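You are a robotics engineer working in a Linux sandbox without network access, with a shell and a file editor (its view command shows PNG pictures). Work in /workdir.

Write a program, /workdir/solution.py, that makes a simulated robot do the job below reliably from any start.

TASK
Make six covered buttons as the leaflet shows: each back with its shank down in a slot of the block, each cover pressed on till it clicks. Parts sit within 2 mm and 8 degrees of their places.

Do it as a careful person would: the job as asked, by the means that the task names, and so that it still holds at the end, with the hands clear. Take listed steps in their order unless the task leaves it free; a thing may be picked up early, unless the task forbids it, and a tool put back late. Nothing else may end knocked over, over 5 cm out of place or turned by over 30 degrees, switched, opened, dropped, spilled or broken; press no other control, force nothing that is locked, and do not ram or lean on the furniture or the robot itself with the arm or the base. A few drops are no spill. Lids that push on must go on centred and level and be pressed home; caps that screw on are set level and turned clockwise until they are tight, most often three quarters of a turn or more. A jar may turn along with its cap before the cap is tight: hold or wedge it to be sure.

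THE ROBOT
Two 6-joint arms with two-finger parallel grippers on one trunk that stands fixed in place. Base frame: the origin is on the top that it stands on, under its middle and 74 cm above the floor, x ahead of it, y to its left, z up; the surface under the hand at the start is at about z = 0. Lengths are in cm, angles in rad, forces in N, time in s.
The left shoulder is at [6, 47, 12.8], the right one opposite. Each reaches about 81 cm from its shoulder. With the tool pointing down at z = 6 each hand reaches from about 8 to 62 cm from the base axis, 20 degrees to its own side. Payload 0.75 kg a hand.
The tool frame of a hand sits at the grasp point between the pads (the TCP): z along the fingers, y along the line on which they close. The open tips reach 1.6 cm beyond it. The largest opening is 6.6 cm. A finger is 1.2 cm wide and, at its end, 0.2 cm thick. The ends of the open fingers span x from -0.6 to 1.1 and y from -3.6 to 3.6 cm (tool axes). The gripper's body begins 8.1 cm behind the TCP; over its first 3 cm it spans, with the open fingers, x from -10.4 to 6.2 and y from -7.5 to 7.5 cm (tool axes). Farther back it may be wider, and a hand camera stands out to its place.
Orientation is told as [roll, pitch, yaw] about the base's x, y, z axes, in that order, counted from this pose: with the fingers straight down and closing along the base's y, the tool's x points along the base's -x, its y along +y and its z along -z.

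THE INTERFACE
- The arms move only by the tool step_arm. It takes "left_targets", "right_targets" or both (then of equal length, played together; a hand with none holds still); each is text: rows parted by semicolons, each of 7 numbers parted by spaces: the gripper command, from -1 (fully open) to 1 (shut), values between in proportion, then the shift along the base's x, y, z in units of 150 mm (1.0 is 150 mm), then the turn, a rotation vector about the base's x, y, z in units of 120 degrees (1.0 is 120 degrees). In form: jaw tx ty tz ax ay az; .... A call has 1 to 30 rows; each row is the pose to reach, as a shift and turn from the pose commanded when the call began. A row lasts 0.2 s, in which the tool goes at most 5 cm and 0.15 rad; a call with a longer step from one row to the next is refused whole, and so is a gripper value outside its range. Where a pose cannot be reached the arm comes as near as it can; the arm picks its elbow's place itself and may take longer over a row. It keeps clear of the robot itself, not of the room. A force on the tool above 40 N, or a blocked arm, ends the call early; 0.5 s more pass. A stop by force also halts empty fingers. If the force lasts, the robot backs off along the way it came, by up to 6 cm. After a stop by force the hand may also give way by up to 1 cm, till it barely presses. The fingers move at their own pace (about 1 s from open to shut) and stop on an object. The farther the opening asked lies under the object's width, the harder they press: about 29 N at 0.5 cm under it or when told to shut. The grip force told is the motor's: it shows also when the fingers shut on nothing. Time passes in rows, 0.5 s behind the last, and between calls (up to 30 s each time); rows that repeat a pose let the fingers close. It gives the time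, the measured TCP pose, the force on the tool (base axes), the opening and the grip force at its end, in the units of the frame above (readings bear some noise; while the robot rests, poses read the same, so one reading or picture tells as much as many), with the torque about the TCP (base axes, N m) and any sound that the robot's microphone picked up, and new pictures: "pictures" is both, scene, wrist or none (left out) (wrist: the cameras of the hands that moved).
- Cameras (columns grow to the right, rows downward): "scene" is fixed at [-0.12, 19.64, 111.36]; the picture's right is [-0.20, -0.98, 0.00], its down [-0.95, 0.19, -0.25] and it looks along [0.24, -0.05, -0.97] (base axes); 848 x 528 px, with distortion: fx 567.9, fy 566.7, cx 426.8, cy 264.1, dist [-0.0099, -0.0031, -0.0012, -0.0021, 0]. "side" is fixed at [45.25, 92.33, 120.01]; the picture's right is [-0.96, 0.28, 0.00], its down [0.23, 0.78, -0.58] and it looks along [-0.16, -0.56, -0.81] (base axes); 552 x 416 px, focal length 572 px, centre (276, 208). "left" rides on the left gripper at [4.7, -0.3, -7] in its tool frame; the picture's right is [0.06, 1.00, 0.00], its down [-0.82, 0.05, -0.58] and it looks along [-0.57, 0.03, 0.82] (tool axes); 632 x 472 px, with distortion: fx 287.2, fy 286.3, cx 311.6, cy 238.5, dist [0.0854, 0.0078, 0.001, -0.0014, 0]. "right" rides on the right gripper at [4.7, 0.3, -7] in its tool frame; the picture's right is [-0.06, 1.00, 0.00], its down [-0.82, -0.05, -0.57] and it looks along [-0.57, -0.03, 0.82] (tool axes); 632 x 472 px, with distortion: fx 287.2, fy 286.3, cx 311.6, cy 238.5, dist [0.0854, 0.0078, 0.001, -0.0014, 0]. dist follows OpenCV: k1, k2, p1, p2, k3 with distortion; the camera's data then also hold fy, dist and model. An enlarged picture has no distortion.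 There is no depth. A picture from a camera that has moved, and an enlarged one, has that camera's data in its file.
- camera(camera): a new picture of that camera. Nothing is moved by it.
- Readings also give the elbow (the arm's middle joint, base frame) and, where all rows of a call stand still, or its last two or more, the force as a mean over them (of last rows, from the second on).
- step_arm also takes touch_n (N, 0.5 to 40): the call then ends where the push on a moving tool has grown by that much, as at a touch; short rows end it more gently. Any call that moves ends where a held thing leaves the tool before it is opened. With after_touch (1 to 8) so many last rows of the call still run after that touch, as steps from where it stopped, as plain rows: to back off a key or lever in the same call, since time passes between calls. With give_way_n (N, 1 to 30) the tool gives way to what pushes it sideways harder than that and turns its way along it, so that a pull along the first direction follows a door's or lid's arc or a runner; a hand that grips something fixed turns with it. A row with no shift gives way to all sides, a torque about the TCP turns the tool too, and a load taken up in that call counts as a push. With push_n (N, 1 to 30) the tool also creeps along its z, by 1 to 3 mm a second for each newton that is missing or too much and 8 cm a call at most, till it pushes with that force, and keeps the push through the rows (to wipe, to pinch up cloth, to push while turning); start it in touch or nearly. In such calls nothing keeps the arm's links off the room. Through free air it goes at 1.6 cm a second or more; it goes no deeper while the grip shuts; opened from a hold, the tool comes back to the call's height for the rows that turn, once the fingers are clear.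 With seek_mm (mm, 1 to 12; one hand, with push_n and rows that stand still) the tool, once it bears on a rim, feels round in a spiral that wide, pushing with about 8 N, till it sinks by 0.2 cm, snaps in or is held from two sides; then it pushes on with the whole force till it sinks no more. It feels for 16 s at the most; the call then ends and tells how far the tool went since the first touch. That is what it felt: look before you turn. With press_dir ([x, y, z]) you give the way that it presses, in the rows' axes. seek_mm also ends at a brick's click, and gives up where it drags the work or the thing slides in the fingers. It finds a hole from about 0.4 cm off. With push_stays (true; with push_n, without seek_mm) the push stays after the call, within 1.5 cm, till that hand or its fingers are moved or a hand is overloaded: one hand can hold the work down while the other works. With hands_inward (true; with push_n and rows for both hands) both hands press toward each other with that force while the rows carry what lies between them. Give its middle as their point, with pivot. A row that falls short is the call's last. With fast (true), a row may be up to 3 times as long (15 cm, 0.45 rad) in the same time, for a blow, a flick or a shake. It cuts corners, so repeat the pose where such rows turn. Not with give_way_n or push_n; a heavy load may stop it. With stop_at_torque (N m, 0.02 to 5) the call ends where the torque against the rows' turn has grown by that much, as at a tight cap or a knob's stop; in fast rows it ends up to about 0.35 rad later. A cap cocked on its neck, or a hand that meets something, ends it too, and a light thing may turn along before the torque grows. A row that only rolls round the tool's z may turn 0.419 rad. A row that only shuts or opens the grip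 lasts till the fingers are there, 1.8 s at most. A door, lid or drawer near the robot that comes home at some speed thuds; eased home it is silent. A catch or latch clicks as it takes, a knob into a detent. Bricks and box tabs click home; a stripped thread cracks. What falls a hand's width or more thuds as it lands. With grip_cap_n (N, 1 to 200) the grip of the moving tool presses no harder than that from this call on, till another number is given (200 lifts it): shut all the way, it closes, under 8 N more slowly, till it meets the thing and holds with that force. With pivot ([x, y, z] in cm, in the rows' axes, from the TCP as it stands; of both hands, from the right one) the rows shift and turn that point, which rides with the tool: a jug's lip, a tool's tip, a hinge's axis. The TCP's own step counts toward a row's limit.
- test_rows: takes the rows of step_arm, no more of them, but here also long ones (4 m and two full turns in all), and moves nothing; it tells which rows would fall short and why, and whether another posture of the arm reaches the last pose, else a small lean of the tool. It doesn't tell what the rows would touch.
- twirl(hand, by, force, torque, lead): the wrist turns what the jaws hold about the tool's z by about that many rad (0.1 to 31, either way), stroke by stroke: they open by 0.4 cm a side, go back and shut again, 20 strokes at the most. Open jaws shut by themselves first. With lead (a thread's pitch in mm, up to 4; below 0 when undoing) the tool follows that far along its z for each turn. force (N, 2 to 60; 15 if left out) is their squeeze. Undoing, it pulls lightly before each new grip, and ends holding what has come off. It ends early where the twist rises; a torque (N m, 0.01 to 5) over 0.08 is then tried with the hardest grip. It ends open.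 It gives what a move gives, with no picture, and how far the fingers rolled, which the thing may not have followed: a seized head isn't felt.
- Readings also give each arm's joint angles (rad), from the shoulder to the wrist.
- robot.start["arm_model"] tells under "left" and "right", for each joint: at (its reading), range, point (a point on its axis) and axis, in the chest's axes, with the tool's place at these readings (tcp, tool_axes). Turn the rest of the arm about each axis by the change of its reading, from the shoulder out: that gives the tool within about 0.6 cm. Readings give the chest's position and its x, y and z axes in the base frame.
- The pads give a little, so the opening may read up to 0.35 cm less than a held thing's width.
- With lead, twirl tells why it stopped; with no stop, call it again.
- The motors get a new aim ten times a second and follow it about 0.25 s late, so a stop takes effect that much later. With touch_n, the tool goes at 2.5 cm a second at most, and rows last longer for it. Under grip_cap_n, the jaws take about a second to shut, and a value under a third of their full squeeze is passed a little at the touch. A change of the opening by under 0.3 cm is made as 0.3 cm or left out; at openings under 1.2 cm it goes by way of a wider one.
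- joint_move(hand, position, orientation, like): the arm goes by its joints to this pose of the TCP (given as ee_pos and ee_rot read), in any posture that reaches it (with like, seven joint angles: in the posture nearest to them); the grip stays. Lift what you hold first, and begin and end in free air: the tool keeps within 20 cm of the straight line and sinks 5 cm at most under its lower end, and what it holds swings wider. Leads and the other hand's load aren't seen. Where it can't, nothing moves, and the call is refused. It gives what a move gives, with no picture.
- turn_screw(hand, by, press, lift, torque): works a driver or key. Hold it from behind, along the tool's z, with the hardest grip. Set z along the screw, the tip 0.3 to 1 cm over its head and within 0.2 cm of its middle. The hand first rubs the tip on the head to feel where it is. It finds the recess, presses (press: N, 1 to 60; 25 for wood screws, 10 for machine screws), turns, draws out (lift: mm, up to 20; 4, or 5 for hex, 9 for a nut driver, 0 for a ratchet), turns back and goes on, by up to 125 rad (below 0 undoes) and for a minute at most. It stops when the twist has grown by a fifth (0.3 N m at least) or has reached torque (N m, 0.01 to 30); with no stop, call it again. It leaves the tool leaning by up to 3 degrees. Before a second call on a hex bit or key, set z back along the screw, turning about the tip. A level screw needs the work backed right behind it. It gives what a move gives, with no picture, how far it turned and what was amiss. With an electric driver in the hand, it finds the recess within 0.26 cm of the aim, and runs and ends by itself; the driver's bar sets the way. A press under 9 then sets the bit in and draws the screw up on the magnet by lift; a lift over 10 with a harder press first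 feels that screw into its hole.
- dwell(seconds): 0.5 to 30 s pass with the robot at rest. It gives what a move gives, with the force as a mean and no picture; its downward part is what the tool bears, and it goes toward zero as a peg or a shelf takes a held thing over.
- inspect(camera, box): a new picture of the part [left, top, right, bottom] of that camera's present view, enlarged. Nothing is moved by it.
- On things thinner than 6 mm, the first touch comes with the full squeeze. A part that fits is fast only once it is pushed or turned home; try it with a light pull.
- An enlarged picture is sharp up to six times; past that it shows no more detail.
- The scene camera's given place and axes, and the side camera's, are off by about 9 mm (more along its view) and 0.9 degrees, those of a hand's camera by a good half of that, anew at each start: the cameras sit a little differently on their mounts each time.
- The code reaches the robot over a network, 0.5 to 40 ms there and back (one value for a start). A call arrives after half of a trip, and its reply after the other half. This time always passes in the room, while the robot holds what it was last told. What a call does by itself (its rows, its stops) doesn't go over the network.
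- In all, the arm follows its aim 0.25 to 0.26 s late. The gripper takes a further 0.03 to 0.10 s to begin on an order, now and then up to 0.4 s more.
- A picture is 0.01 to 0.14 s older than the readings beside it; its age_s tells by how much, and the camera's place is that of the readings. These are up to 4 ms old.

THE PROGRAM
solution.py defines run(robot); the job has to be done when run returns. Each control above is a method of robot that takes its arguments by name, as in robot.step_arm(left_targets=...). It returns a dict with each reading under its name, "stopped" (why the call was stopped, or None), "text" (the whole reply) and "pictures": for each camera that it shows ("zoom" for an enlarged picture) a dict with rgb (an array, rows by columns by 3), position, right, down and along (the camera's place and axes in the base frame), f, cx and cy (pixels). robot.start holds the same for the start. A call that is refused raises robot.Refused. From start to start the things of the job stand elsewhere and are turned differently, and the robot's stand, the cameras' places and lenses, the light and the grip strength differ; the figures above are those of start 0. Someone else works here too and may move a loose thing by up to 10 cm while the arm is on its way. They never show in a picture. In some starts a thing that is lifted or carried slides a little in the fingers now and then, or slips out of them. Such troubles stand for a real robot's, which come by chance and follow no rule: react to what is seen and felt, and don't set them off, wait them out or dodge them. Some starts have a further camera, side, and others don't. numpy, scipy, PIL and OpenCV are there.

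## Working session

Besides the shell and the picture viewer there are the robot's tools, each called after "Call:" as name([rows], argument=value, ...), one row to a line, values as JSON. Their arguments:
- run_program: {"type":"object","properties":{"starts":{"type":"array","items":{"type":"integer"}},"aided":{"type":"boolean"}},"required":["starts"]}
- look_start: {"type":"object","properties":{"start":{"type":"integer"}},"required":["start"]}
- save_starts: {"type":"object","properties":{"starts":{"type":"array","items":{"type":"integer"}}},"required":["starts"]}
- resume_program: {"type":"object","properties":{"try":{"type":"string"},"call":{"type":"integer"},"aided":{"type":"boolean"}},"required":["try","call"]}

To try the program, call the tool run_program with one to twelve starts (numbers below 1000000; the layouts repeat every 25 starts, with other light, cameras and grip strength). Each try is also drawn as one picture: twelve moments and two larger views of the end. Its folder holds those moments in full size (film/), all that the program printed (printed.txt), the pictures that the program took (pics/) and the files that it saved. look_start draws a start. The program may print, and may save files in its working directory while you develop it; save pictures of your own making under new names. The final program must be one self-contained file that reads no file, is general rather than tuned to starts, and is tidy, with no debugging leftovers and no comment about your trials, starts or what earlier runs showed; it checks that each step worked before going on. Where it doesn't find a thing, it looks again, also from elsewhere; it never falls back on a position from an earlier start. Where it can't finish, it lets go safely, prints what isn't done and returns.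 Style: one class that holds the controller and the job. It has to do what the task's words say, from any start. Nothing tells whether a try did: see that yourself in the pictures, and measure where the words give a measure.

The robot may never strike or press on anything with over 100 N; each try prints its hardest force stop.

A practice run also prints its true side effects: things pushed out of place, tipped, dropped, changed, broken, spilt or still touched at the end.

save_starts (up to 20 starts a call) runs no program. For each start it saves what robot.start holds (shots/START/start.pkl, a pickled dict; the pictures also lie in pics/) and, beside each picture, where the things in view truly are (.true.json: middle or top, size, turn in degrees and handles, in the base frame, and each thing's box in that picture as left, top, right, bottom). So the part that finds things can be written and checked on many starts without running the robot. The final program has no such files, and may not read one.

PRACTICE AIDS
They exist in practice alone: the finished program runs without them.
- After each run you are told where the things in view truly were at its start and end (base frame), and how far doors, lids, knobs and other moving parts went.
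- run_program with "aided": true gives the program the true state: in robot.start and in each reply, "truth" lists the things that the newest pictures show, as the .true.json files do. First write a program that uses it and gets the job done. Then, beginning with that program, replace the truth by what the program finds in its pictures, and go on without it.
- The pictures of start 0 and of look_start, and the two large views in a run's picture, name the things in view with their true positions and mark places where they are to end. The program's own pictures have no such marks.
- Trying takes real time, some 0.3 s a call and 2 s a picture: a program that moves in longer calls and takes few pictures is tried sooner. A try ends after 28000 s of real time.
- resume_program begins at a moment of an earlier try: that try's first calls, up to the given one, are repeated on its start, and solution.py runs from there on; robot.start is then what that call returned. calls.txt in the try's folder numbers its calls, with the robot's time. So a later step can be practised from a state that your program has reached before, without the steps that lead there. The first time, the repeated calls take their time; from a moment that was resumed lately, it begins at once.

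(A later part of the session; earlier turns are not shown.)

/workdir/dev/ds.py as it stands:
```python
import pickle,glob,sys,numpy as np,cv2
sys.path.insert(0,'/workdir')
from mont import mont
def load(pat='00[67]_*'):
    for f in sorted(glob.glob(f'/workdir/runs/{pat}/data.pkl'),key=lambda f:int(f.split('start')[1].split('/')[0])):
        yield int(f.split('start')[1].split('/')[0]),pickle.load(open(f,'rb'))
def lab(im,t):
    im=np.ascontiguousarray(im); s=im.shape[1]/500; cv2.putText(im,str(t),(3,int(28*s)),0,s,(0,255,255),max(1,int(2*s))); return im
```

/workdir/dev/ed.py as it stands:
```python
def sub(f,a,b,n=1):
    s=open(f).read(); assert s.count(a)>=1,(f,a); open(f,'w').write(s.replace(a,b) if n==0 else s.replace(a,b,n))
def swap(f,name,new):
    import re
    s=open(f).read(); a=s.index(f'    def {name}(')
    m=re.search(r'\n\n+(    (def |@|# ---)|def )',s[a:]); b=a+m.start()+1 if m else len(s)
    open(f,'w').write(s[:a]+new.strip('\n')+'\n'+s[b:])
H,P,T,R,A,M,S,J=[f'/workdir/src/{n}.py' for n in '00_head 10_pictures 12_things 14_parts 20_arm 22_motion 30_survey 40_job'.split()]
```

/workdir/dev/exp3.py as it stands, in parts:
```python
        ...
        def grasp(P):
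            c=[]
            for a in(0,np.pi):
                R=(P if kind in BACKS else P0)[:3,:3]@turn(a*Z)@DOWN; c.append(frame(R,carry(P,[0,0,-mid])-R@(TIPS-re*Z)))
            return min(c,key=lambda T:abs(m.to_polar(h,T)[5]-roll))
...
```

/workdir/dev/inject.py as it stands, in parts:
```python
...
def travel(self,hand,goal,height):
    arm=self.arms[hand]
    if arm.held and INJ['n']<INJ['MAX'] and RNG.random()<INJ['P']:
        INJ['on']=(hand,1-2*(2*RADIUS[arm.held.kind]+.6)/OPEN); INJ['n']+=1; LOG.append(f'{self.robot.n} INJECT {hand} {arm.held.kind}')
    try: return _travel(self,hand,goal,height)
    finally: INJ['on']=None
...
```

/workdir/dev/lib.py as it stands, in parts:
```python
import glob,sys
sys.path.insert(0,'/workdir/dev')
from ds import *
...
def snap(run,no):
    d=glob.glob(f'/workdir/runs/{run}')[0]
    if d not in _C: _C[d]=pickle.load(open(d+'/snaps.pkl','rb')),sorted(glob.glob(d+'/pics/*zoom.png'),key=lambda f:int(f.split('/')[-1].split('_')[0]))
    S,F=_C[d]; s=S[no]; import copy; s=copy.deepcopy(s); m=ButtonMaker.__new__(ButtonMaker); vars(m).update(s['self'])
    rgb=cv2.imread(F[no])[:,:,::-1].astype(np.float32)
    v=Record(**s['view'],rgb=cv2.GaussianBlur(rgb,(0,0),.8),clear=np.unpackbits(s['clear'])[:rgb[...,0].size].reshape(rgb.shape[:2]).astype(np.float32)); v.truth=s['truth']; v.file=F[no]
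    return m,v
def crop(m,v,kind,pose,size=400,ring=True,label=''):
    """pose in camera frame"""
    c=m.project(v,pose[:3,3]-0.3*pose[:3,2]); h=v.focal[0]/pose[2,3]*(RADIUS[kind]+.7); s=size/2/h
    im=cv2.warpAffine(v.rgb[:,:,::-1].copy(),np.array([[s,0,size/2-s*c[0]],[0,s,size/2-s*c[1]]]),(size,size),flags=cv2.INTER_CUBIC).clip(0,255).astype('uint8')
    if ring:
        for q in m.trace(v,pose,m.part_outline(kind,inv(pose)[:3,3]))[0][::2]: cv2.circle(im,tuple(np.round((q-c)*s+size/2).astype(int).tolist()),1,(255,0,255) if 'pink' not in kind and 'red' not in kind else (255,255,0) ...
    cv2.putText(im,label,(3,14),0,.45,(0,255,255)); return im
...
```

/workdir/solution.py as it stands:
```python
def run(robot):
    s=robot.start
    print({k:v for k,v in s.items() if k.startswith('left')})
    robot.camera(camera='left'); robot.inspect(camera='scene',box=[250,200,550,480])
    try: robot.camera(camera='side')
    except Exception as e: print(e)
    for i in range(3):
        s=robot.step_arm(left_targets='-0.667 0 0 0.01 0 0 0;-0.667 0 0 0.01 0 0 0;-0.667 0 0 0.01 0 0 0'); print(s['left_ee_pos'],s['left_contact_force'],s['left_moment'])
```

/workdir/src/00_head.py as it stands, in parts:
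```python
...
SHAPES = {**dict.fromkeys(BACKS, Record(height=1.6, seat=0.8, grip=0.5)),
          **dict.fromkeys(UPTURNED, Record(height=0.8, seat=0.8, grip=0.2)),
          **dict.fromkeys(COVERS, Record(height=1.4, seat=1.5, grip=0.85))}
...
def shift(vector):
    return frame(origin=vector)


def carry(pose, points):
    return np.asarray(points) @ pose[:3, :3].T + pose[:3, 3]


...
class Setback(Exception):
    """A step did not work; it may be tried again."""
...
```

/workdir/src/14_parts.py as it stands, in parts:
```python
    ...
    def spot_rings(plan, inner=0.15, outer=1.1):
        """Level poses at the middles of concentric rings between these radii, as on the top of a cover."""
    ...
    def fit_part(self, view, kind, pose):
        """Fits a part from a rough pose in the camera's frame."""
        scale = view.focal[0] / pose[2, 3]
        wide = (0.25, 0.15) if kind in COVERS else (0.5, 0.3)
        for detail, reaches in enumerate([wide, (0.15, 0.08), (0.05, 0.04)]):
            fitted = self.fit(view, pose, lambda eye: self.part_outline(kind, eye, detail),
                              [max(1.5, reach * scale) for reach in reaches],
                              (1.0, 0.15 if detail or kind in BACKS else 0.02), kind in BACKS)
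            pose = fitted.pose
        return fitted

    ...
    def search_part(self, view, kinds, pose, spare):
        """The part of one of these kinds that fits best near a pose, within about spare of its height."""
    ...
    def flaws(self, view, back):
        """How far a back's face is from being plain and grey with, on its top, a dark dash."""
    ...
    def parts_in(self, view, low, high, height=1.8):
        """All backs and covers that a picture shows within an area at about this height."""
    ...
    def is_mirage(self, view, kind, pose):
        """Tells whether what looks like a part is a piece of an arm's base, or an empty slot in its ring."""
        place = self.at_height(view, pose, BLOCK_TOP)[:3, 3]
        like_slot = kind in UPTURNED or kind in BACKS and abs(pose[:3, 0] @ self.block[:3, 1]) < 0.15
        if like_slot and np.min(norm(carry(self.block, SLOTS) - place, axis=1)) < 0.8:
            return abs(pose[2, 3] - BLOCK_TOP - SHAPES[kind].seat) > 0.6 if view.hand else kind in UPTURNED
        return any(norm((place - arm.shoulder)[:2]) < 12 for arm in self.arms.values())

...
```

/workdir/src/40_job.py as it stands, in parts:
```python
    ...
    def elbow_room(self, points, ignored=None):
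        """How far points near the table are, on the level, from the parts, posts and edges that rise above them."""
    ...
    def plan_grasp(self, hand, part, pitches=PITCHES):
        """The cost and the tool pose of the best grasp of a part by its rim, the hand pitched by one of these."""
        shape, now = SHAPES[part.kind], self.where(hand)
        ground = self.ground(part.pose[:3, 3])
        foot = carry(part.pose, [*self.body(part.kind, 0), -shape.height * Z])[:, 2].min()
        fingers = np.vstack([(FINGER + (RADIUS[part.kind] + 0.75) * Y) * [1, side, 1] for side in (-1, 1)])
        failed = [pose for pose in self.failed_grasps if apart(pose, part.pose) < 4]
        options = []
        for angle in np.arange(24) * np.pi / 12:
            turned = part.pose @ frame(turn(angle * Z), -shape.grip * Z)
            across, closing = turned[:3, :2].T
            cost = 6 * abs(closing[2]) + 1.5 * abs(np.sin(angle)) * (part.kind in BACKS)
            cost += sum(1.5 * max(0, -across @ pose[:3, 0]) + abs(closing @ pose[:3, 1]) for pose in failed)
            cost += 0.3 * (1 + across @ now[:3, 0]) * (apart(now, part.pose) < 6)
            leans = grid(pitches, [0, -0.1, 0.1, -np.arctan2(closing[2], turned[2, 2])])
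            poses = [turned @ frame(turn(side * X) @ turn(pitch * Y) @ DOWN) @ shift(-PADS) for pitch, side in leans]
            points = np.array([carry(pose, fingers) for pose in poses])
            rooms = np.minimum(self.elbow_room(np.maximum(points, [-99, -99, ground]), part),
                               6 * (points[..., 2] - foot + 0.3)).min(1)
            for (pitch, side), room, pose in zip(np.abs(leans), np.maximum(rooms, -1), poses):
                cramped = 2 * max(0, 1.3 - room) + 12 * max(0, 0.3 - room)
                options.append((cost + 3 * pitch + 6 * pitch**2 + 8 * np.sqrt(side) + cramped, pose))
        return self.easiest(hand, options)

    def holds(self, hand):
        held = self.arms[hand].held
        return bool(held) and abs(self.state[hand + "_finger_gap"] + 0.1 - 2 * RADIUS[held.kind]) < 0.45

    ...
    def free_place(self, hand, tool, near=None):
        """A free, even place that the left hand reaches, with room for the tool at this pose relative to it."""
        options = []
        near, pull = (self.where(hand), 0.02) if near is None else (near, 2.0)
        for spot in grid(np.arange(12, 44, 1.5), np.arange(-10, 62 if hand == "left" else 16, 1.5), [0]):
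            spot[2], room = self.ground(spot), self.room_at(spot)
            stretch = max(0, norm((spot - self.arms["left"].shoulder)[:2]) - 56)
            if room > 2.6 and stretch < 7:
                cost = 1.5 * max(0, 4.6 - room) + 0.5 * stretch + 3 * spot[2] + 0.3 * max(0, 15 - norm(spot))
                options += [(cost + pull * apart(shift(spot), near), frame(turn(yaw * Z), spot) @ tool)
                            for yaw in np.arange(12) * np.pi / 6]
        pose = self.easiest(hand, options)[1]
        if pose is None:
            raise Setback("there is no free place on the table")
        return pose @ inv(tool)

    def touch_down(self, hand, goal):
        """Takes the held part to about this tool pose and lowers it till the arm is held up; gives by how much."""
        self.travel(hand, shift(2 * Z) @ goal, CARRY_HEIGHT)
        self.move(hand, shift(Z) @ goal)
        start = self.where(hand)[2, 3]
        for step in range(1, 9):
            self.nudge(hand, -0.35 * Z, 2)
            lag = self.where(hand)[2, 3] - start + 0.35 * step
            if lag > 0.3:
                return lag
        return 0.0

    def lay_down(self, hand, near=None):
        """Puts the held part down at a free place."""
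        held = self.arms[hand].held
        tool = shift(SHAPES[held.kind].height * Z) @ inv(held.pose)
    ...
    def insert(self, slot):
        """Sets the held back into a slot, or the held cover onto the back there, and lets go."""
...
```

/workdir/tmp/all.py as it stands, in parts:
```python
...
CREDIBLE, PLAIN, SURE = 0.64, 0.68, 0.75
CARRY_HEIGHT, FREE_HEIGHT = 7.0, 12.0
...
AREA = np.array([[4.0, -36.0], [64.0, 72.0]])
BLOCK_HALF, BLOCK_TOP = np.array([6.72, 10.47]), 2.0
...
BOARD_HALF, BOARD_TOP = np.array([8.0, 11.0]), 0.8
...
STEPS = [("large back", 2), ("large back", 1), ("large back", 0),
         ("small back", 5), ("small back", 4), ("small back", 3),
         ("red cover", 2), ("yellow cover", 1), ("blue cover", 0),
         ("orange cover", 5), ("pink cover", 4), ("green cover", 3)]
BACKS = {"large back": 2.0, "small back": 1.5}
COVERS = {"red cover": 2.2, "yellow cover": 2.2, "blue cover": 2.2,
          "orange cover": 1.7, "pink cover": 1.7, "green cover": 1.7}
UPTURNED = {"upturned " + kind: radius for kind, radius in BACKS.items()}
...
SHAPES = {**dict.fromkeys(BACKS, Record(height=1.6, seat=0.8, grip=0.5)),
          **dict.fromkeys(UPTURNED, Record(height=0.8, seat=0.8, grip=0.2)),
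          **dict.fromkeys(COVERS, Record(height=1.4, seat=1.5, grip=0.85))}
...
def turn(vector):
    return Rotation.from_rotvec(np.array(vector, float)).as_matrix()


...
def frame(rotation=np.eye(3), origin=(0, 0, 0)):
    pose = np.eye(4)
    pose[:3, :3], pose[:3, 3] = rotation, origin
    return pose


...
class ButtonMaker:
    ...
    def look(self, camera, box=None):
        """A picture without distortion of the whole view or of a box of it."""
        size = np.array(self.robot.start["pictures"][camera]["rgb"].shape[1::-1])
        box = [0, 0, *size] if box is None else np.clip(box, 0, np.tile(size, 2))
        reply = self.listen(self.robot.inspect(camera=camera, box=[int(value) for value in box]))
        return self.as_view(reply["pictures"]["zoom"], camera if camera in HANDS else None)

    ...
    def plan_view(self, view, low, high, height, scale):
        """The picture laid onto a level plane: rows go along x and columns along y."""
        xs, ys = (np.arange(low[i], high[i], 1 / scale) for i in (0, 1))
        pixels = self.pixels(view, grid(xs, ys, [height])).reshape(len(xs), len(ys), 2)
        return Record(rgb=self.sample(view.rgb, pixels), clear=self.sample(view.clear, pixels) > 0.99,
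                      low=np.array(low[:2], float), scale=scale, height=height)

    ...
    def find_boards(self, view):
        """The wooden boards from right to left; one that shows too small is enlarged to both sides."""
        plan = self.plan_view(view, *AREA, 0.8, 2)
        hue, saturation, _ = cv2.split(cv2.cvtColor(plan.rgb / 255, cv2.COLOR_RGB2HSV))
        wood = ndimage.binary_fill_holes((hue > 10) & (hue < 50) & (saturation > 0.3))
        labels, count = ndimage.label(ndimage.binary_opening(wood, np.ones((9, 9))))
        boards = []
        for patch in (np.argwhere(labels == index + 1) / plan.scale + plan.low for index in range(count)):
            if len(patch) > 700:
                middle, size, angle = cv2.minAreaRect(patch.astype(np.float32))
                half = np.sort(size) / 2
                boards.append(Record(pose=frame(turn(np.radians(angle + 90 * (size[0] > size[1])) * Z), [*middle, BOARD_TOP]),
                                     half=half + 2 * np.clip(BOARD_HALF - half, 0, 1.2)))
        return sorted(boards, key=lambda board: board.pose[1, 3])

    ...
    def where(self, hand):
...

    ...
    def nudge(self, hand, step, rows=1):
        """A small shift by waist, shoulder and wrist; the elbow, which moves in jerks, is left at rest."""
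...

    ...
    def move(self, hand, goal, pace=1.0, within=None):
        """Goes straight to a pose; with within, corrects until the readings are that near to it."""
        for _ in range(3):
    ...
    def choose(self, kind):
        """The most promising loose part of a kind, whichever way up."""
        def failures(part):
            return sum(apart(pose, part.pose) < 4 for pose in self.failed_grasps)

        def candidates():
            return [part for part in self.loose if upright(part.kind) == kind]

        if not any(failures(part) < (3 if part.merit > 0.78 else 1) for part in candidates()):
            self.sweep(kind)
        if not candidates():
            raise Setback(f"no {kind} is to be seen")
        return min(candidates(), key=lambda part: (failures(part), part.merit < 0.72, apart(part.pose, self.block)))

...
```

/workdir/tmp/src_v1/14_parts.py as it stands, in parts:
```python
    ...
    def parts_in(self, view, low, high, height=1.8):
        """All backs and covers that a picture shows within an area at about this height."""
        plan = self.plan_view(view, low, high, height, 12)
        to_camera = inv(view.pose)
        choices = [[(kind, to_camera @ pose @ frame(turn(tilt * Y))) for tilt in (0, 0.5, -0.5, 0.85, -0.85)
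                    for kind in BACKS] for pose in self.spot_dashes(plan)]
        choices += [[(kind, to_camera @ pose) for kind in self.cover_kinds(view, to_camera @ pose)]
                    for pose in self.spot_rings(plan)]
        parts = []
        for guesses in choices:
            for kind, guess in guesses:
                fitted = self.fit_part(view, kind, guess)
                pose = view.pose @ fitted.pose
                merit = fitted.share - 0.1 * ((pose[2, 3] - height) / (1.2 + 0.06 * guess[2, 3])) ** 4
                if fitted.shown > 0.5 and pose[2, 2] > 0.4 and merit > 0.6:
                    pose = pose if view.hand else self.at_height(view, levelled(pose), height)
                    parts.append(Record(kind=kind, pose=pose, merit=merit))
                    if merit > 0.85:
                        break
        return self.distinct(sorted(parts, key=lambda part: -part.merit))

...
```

```bash
cd /workdir && cat > /tmp/e.py <<'EOF'
import sys; sys.path.insert(0,'/workdir/dev')
from ed import *
sub(H,"Record(height=0.8, seat=0.8, grip=0.2)","Record(height=0.8, seat=0.8, grip=0.1)")
sub(J,'''            points = np.array([carry(pose, fingers) for pose in poses])
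            rooms = np.minimum(self.elbow_room(np.maximum(points, [-99, -99, ground]), part),
                               6 * (points[..., 2] - foot + 0.3)).min(1)
''','''            poses = [shift(np.clip(foot + 0.25 - carry(pose, fingers)[:, 2].min(), 0, 0.25) * Z) @ pose
                     for pose in poses]
            points = np.array([carry(pose, fingers) for pose in poses])
            rooms = np.minimum(self.elbow_room(np.maximum(points, [-99, -99, ground]), part),
                               6 * (points[..., 2] - foot)).min(1)
''')
swap(J,'descend','''
    def bears(self, hand):
        """Tells whether the tool rests on something more heavily than friction could make it seem."""
        return self.state[hand + "_contact_force"][2] > 13

    def descend(self, hand, grasp):
        """Brings the open fingers gently down to a grasp; tells whether they got there."""
        above = grasp @ shift(-1.3 * Z)
        self.move(hand, above, 0.35, within=0.25)
        if (self.where(hand) - above)[2, 3] > 0.45:
            return False
        self.move(hand, grasp @ shift(-0.15 * Z), 0.25)
        pushed = 0
        for _ in range(6):
            miss = (grasp - self.where(hand))[:3, 3]
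            miss[2] *= not 0 < miss[2] < 0.15
            if self.bears(hand) or pushed > 1.2:
                self.nudge(hand, 0.15 * Z)
                break
            if abs(miss @ grasp[:3, 1]) < 0.07 and norm(miss) < 0.14 or norm(miss) > 1:
                break
            step = np.maximum(0.8 * miss, [-1, -1, -0.3])
            pushed -= step[2]
            self.nudge(hand, step)
        return (self.where(hand) - grasp)[2, 3] < 0.35
''')
swap(J,'touch_down','''
    def touch_down(self, hand, goal):
        """Takes the held part to about this tool pose and lowers it till the arm is held up; gives by how much."""
        self.travel(hand, shift(2.5 * Z) @ goal, CARRY_HEIGHT)
        if not self.holds(hand):
            raise Setback(f"the {self.arms[hand].held.kind} has slipped")
        self.move(hand, shift(1.2 * Z) @ goal, 0.25)
        start = self.where(hand)[2, 3]
        for step in range(1, 13):
            self.nudge(hand, -0.22 * Z)
            lag = self.where(hand)[2, 3] - start + 0.22 * step
            if lag > 0.3 or self.bears(hand):
                return lag
        return 0.0
''')
sub(J,'''            stretch = max(0, norm((spot - self.arms["left"].shoulder)[:2]) - 56)
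            if room > 2.6 and stretch < 7:
                cost = 1.5 * max(0, 4.6 - room) + 0.5 * stretch + 3 * spot[2] + 0.3 * max(0, 15 - norm(spot))
''','''            reach = norm((spot - self.arms["left"].shoulder)[:2])
            if room > 2.6 and reach < 63:
                faults = [4.6 - room, reach - 56, 32 - reach, spot[2], 15 - norm(spot)]
                cost = np.maximum(faults, 0) @ [1.5, 0.5, 0.2, 3, 0.3]
''')
EOF
python /tmp/e.py; cd dev; cat > t11.py <<'EOF'
from lib import *
m,v=snap('023_start215',58); c=np.array([19.46,24.58,.56])
plan=m.plan_view(v,c[:2]-8,c[:2]+8,0.9,12)
for kind,r in UPTURNED.items():
    for p in m.spot_rings(plan,.86*r,1.1*r):
        f=m.search_part(v,[kind],p,1.2); print(kind,p[:3,3],f.pose[:3,3],f.merit,m.flaws(v,f) if f.kind else '')
print([(p.kind,p.pose[:3,3],p.merit) for p in m.parts_in(v,c[:2]-8,c[:2]+8,1.7)])
print([(p.kind,p.pose[:3,3].round(1),round(p.merit,2)) for p in m.loose if 'small' in p.kind],m.filled)
EOF
python t11.py; sed -n 180,200p ../runs/023_start215/log.txt | cut -c1-250
```

```text
upturned large back [16.293 21.913  0.9  ] [16.444 21.583 -0.337] 0.6877926612964311 0.1376035
upturned small back [16.877 22.163  0.9  ] [17.062 22.264  0.59 ] 0.5412995843634575 0.19387558
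[]
[('upturned small back', array([19.5, 24.6,  0.6]), 1.0), ('upturned small back', array([30.5, 16.8,  2.8]), np.float64(0.93)), ('small back', array([39.9, 59.3,  1.5]), np.float64(0.86))] {2: 'large back', 1: 'large back', 0: 'large back', 5: 'small back'}
180   refit(pic57, upturned small back, [33.26 21.51  1.  ]t0y-0) -> [33.25 21.46  0.92]t2y-0 
183   nudge(left, [-0.05 -0.11 -0.02]) ->  [33.29 21.25  2.  ]t0y-90
184   set_gap(left, 0) ->  2.79 [33.29 21.25  2.  ]t0y-90 room 9.8
185  turn_over() @387s
185   lay_down(left, [19.5 24.5  0. ]t0y-90) @387s
185 INJECT left upturned small back
185 INJECT row 7 of 15
188    nudge(left, [-0.   -0.   -0.35], 2) ->  [19.58 24.35  2.4 ]t1y-60
189    nudge(left, [-0.   -0.   -0.35], 2) ->  [19.56 24.48  1.95]t1y-60
190    nudge(left, [-0.   -0.   -0.35], 2) ->  [19.61 24.4   1.64]t1y-60
191    nudge(left, [-0.   -0.   -0.35], 2) ->  [19.61 24.4   1.64]t1y-60
192    nudge(left, [0.   0.   0.21]) ->  [19.61 24.4   1.64]t1y-60
193    set_gap(left, 4.30) ->  4.27 [19.55 24.33  1.73]t1y-60 room 13.6
194   lay_down(left, [19.5 24.5  0. ]t0y-90) -> upturned small back[19.46 24.58  0.56]t0y30m1.00 
194   pick(left, upturned small back[19.46 24.58  0.56]t0y30m1.00, (0.62)) @400s
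194    plan_grasp(left, upturned small back[19.46 24.58  0.56]t0y30m1.00, (0.62)) -> (4.26, [19.47 23.56  1.23]t36y-90) 
196    glance(left, [19.46 24.58  0.56], 8) -> () 
197    pick(left, upturned small back[19.46 24.58  0.56]t0y30m1.00, (0.62)) SETBACK the upturned small back is not where it was seen pic59 gaps 6.56 6.6
197 survey() @405s
200  find_block(pic60, (15, -10), (48, 38)) -> [33.67  9.5   3.42]t0y0 
207 survey() ->  (orange cover[ 47.54 -20.35   1.4 ]t0y-0m0.97, yellow cover[18.27  2.98  1.4 ]t0y-0m0.97, blue cover[ 54.53 -19.69   1.4 ]t0y-0m0.96, green cover[ 29.81 -23.34   2.2 ]t0y-0m0.95, red cover[ 29.77 -16.08   2.2 ]t0y-0m0.93, pink cover[
```

```bash
cd /workdir && sed -n 140,181p runs/023_start215/log.txt | grep -v nudge | cut -c1-700
```

```text
146   feel_in(5) -> True 
147   set_gap(left, 4.30) ->  4.36 [30.36  2.55  3.68]t0y0 room 10.8
148  check_slot(small back, 5) @300s
150   track_block(pic44) ->  [33.67  9.27  2.  ]t0y0 [0.   0.   0.05] [ 2.87 -0.48  0.26] held None
150   refit(pic44, small back, [30.18  2.47  2.8 ]t0y0) -> [30.19  2.49  2.75]t2y1 
150  check_slot(small back, 5) -> -0.05 TRUE [30.2, 2.2, 2.0] 0
150 do_step(small back, 4) @302s
150  plan_grasp(left, small back[57.98 43.12  1.5 ]t0y81m0.88) -> (0.15, [58.03 43.45  2.3 ]t0y81) 
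150  plan_grasp(right, small back[57.98 43.12  1.5 ]t0y81m0.88) -> (inf, None) 
150  pick(left, small back[57.98 43.12  1.5 ]t0y81m0.88) @302s
150   plan_grasp(left, small back[57.98 43.12  1.5 ]t0y81m0.88, (0, -0.15, 0.15, -0.30, 0.30, -0.45, 0.45, -0.60, 0.60)) -> (0.15, [58.03 43.45  2.3 ]t0y81) 
153   glance(left, [57.98 43.12  1.5 ], 8) -> (small back[58.02 42.73  1.74]t1y81m0.89) 
153   plan_grasp(left, small back[58.02 42.73  1.74]t1y81m0.89, (0, -0.15, 0.15, -0.30, 0.30, -0.45, 0.45, -0.60, 0.60)) -> (0.19, [58.06 43.08  2.54]t1y81) 
155   refit(pic46, small back, [58.02 42.73  1.74]t1y81) -> [58.02 42.72  1.76]t1y81 
158   set_gap(left, 0) ->  2.86 [58.03 42.97  2.5 ]t1y80 room 4.2
159  insert(4) @315s
159 INJECT left small back
159 INJECT row 22 of 30
162   refit(pic47, small back, [30.23  9.63  5.76]t1y0) -> None 
162   insert(4) SETBACK the small back does not sit well in the fingers pic47 gaps 0.0 6.6
163 set_gap(left, 0) ->  0.0 [30.48  9.64  6.58]t1y0 room 12.4
164 set_gap(left, 4.30) ->  4.31 [30.39  9.76  6.28]t1y-0 room 12.2
165 survey() @326s
168  find_block(pic48, (15, -10), (48, 38)) -> [33.68  9.5   3.42]t0y0 
175 survey() ->  (orange cover[ 47.54 -20.35   1.4 ]t0y-0m0.97, yellow cover[18.27  2.98  1.4 ]t0y-0m0.97, green cover[ 29.81 -23.34   2.2 ]t0y-0m0.96, blue cover[ 54.53 -19.69   1.4 ]t0y-0m0.96, red cover[ 29.77 -16.08   2.2 ]t0y-0m0.92, pink cover[ 37.82 -16.04   2.2 ]t0y-0m0.92, small back[39.88 59.35  1.5 ]t0y55m0.86, upturned small back[33.13 21.45  0.8 ]t0y0m0.89) leaflet [47.35 12.17  0.  ]t0y-4
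      TRUTH 
175 do_step(small back, 4) @367s
175  plan_grasp(left, upturned small back[33.13 21.45  0.8 ]t0y0m0.89) -> (0.71, [33.13 21.12  1.9 ]t0y-90) 
175  plan_grasp(right, upturned small back[33.13 21.45  0.8 ]t0y0m0.89) -> (inf, None) 
175  pick(left, upturned small back[33.13 21.45  0.8 ]t0y0m0.89) @367s
175   plan_grasp(left, upturned small back[33.13 21.45  0.8 ]t0y0m0.89, (0, -0.15, 0.15, -0.30, 0.30, -0.45, 0.45, -0.60, 0.60)) -> (0.71, [33.13 21.12  1.9 ]t0y-90) 
178   glance(left, [33.13 21.45  0.8 ], 8) -> (upturned small back[30.46 16.84  2.82]t3y0m0.93, upturned small back[33.26 21.51  1.  ]t3y0m0.80) 
178   plan_grasp(left, upturned small back[33.26 21.51  1.  ]t0y-0m0.80, (0, -0.15, 0.15, -0.30, 0.30, -0.45, 0.45, -0.60, 0.60)) -> (0.60, [33.26 21.18  2.1 ]t0y-90) 
180   refit(pic57, upturned small back, [33.26 21.51  1.  ]t0y-0) -> [33.25 21.46  0.92]t2y-0 
```

```bash
cd /workdir && cat > /tmp/e.py <<'EOF'
import sys; sys.path.insert(0,'/workdir/dev')
from ed import *
sub(R,"            return abs(pose[2, 3] - BLOCK_TOP - SHAPES[kind].seat) > 0.6 if view.hand else kind in UPTURNED\n","            return kind in UPTURNED or bool(view.hand) and abs(pose[2, 3] - BLOCK_TOP - SHAPES[kind].seat) > 0.6\n")
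sub(R,"(1.0, 0.15 if detail or kind in BACKS else 0.02)","(1.0, 0.02 if kind in COVERS and not detail else 0.15)")
EOF
python /tmp/e.py; cd dev; python t11.py; cat > t12.py <<'EOF'
from lib import *
m,v=snap('023_start215',58); c=np.array([19.46,24.58,.56])
plan=m.plan_view(v,c[:2]-8,c[:2]+8,0.9,12); kind='upturned small back'; r=1.5
for p in m.spot_rings(plan,.86*r,1.1*r):
    f=m.search_part(v,[kind],p,1.2)
    v.rgb=v.rgb*(0.6+0.4*v.clear[...,None])
    cv2.imwrite('../tmp/m.png',np.hstack([crop(m,v,kind,inv(v.pose)@q,400) for q in (p,f.pose)]))
EOF
python t12.py
```

```text
upturned large back [16.293 21.913  0.9  ] [16.634 21.692  0.215] 0.7126717113180463 0.17166355
upturned small back [16.877 22.163  0.9  ] [17.093 22.326  1.07 ] 0.5449762426678036 0.19374952
[]
[('upturned small back', array([19.5, 24.6,  0.6]), 1.0), ('upturned small back', array([30.5, 16.8,  2.8]), np.float64(0.93)), ('small back', array([39.9, 59.3,  1.5]), np.float64(0.86))] {2: 'large back', 1: 'large back', 0: 'large back', 5: 'small back'}
```

View /workdir/tmp/m.png

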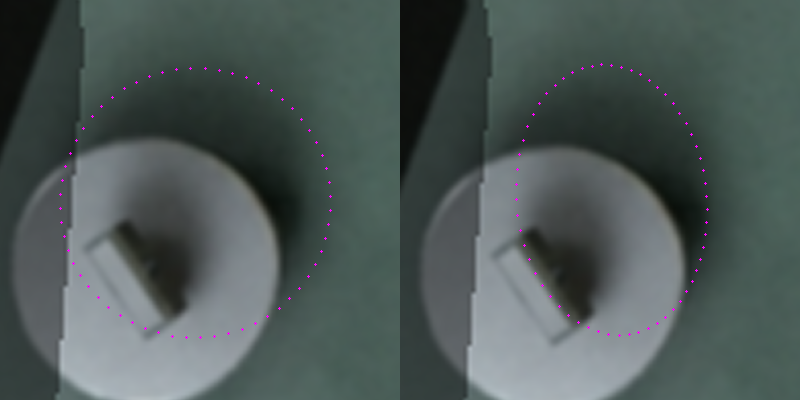

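```bash
cd /workdir && cat > /tmp/e.py <<'EOF'
import sys; sys.path.insert(0,'/workdir/dev')
from ed import *
sub(R,"(1.0, 0.02 if kind in COVERS and not detail else 0.15)","(1.0, 0.15 if detail or kind in BACKS else 0.02)")
for f in (H,P,T,R,A,M,S,J):
    s=open(f).read().strip('\n')
    open(f,'w').write(('' if f==H else '\n')+s+'\n')
EOF
python /tmp/e.py; cat src/*.py > tmp/all.py; awk 'length>120{print FILENAME":"FNR": "length": "$0}' src/*.py; cat > dev/unused.py <<'EOF'
import ast,re,collections
s=open('/workdir/tmp/all.py').read(); t=ast.parse(s); c=collections.Counter(re.findall(r'\w+',s))
for n in ast.walk(t):
    if isinstance(n,ast.FunctionDef):
        if c[n.name]<2: print('def',n.name)
        st={x.id for x in ast.walk(n) if isinstance(x,ast.Name) and isinstance(x.ctx,ast.Store)}|{a.arg for a in n.args.args}
        ld={x.id for x in ast.walk(n) if isinstance(x,ast.Name) and isinstance(x.ctx,ast.Load)}
        if st-ld-{'_'}: print(n.name,st-ld-{'_'})
for n in t.body:
    if isinstance(n,ast.Assign):
        for x in ast.walk(n.targets[0]):
            if isinstance(x,ast.Name) and c[x.id]<2: print('const',x.id)
EOF
python dev/unused.py; grep -n "mount" tmp/all.py
```

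```text
src/00_head.py:61: 122: FINGER = TIPS + [[x * (0.51 + 0.21 * up), y * (0.15 + 0.28 * up), -up] for x, y, up in product((-1, 1), (0, 1), range(4))]
src/10_pictures.py:19: 121:             inside = (corners + np.linspace(0, 1, 20)[:, None, None, None] * (corners[:, None] - corners)).reshape(-1, 3)
src/12_things.py:108: 126:                 boards.append(Record(pose=frame(turn(np.radians(angle + 90 * (size[0] > size[1])) * Z), [*middle, BOARD_TOP]),
src/30_survey.py:95: 122:         known = [part.kind for part in parts if part.merit > SURE] + [kind for kind, slot in STEPS if slot in self.filled]
def run
def __init__
158:            mount = inv(self.reading(hand)) @ camera_pose(robot.start["pictures"][hand])
161:                mount=mount, camera=mount, twist=np.zeros(3), offset=np.zeros(3), calibrated=False,
```

```bash
cd /workdir && cat > /tmp/e.py <<'EOF'
import sys; sys.path.insert(0,'/workdir/dev')
from ed import *
sub(H,"-up] for x, y, up in product((-1, 1), (0, 1), range(4))]","-up]\n                 for x, y, up in product((-1, 1), (0, 1), range(4))]")
sub(H,"mount = inv(","camera = inv(")
sub(H,"mount=mount, camera=mount, ","camera=camera, ")
sub(P,"            inside = (corners + np.linspace(0, 1, 20)[:, None, None, None] * (corners[:, None] - corners)).reshape(-1, 3)\n","            inside = np.linspace(corners, corners[:, None], 20).reshape(-1, 3)\n")
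sub(T,'''                half = np.sort(size) / 2
                boards.append(Record(pose=frame(turn(np.radians(angle + 90 * (size[0] > size[1])) * Z), [*middle, BOARD_TOP]),
''','''                half, yaw = np.sort(size) / 2, np.radians(angle + 90 * (size[0] > size[1]))
                boards.append(Record(pose=frame(turn(yaw * Z), [*middle, BOARD_TOP]),
''')
sub(T,"self.plan_view(view, *AREA, 0.8, 2)","self.plan_view(view, *AREA, BOARD_TOP, 2)")
sub(S,"if part.merit > SURE] + [kind for kind, slot in STEPS if slot in self.filled]","if part.merit > SURE]\n        known += [kind for kind, slot in STEPS if slot in self.filled]")
sub(J,"part.merit > 0.78","part.merit > SURE")
sub(J,"part.merit < 0.72","part.merit < SURE")
EOF
python /tmp/e.py; cat src/*.py > tmp/all.py; awk 'length>120{print FILENAME":"FNR": "length": "$0}' src/*.py; cp -r src tmp/src_v3; cat src/*.py dev/wrap.py > solution.py; python -c "import solution; import numpy as np; print(np.linspace(np.zeros((6,3)),np.ones((6,1,3)),20).shape)"
```

```text
(20, 6, 6, 3)
```

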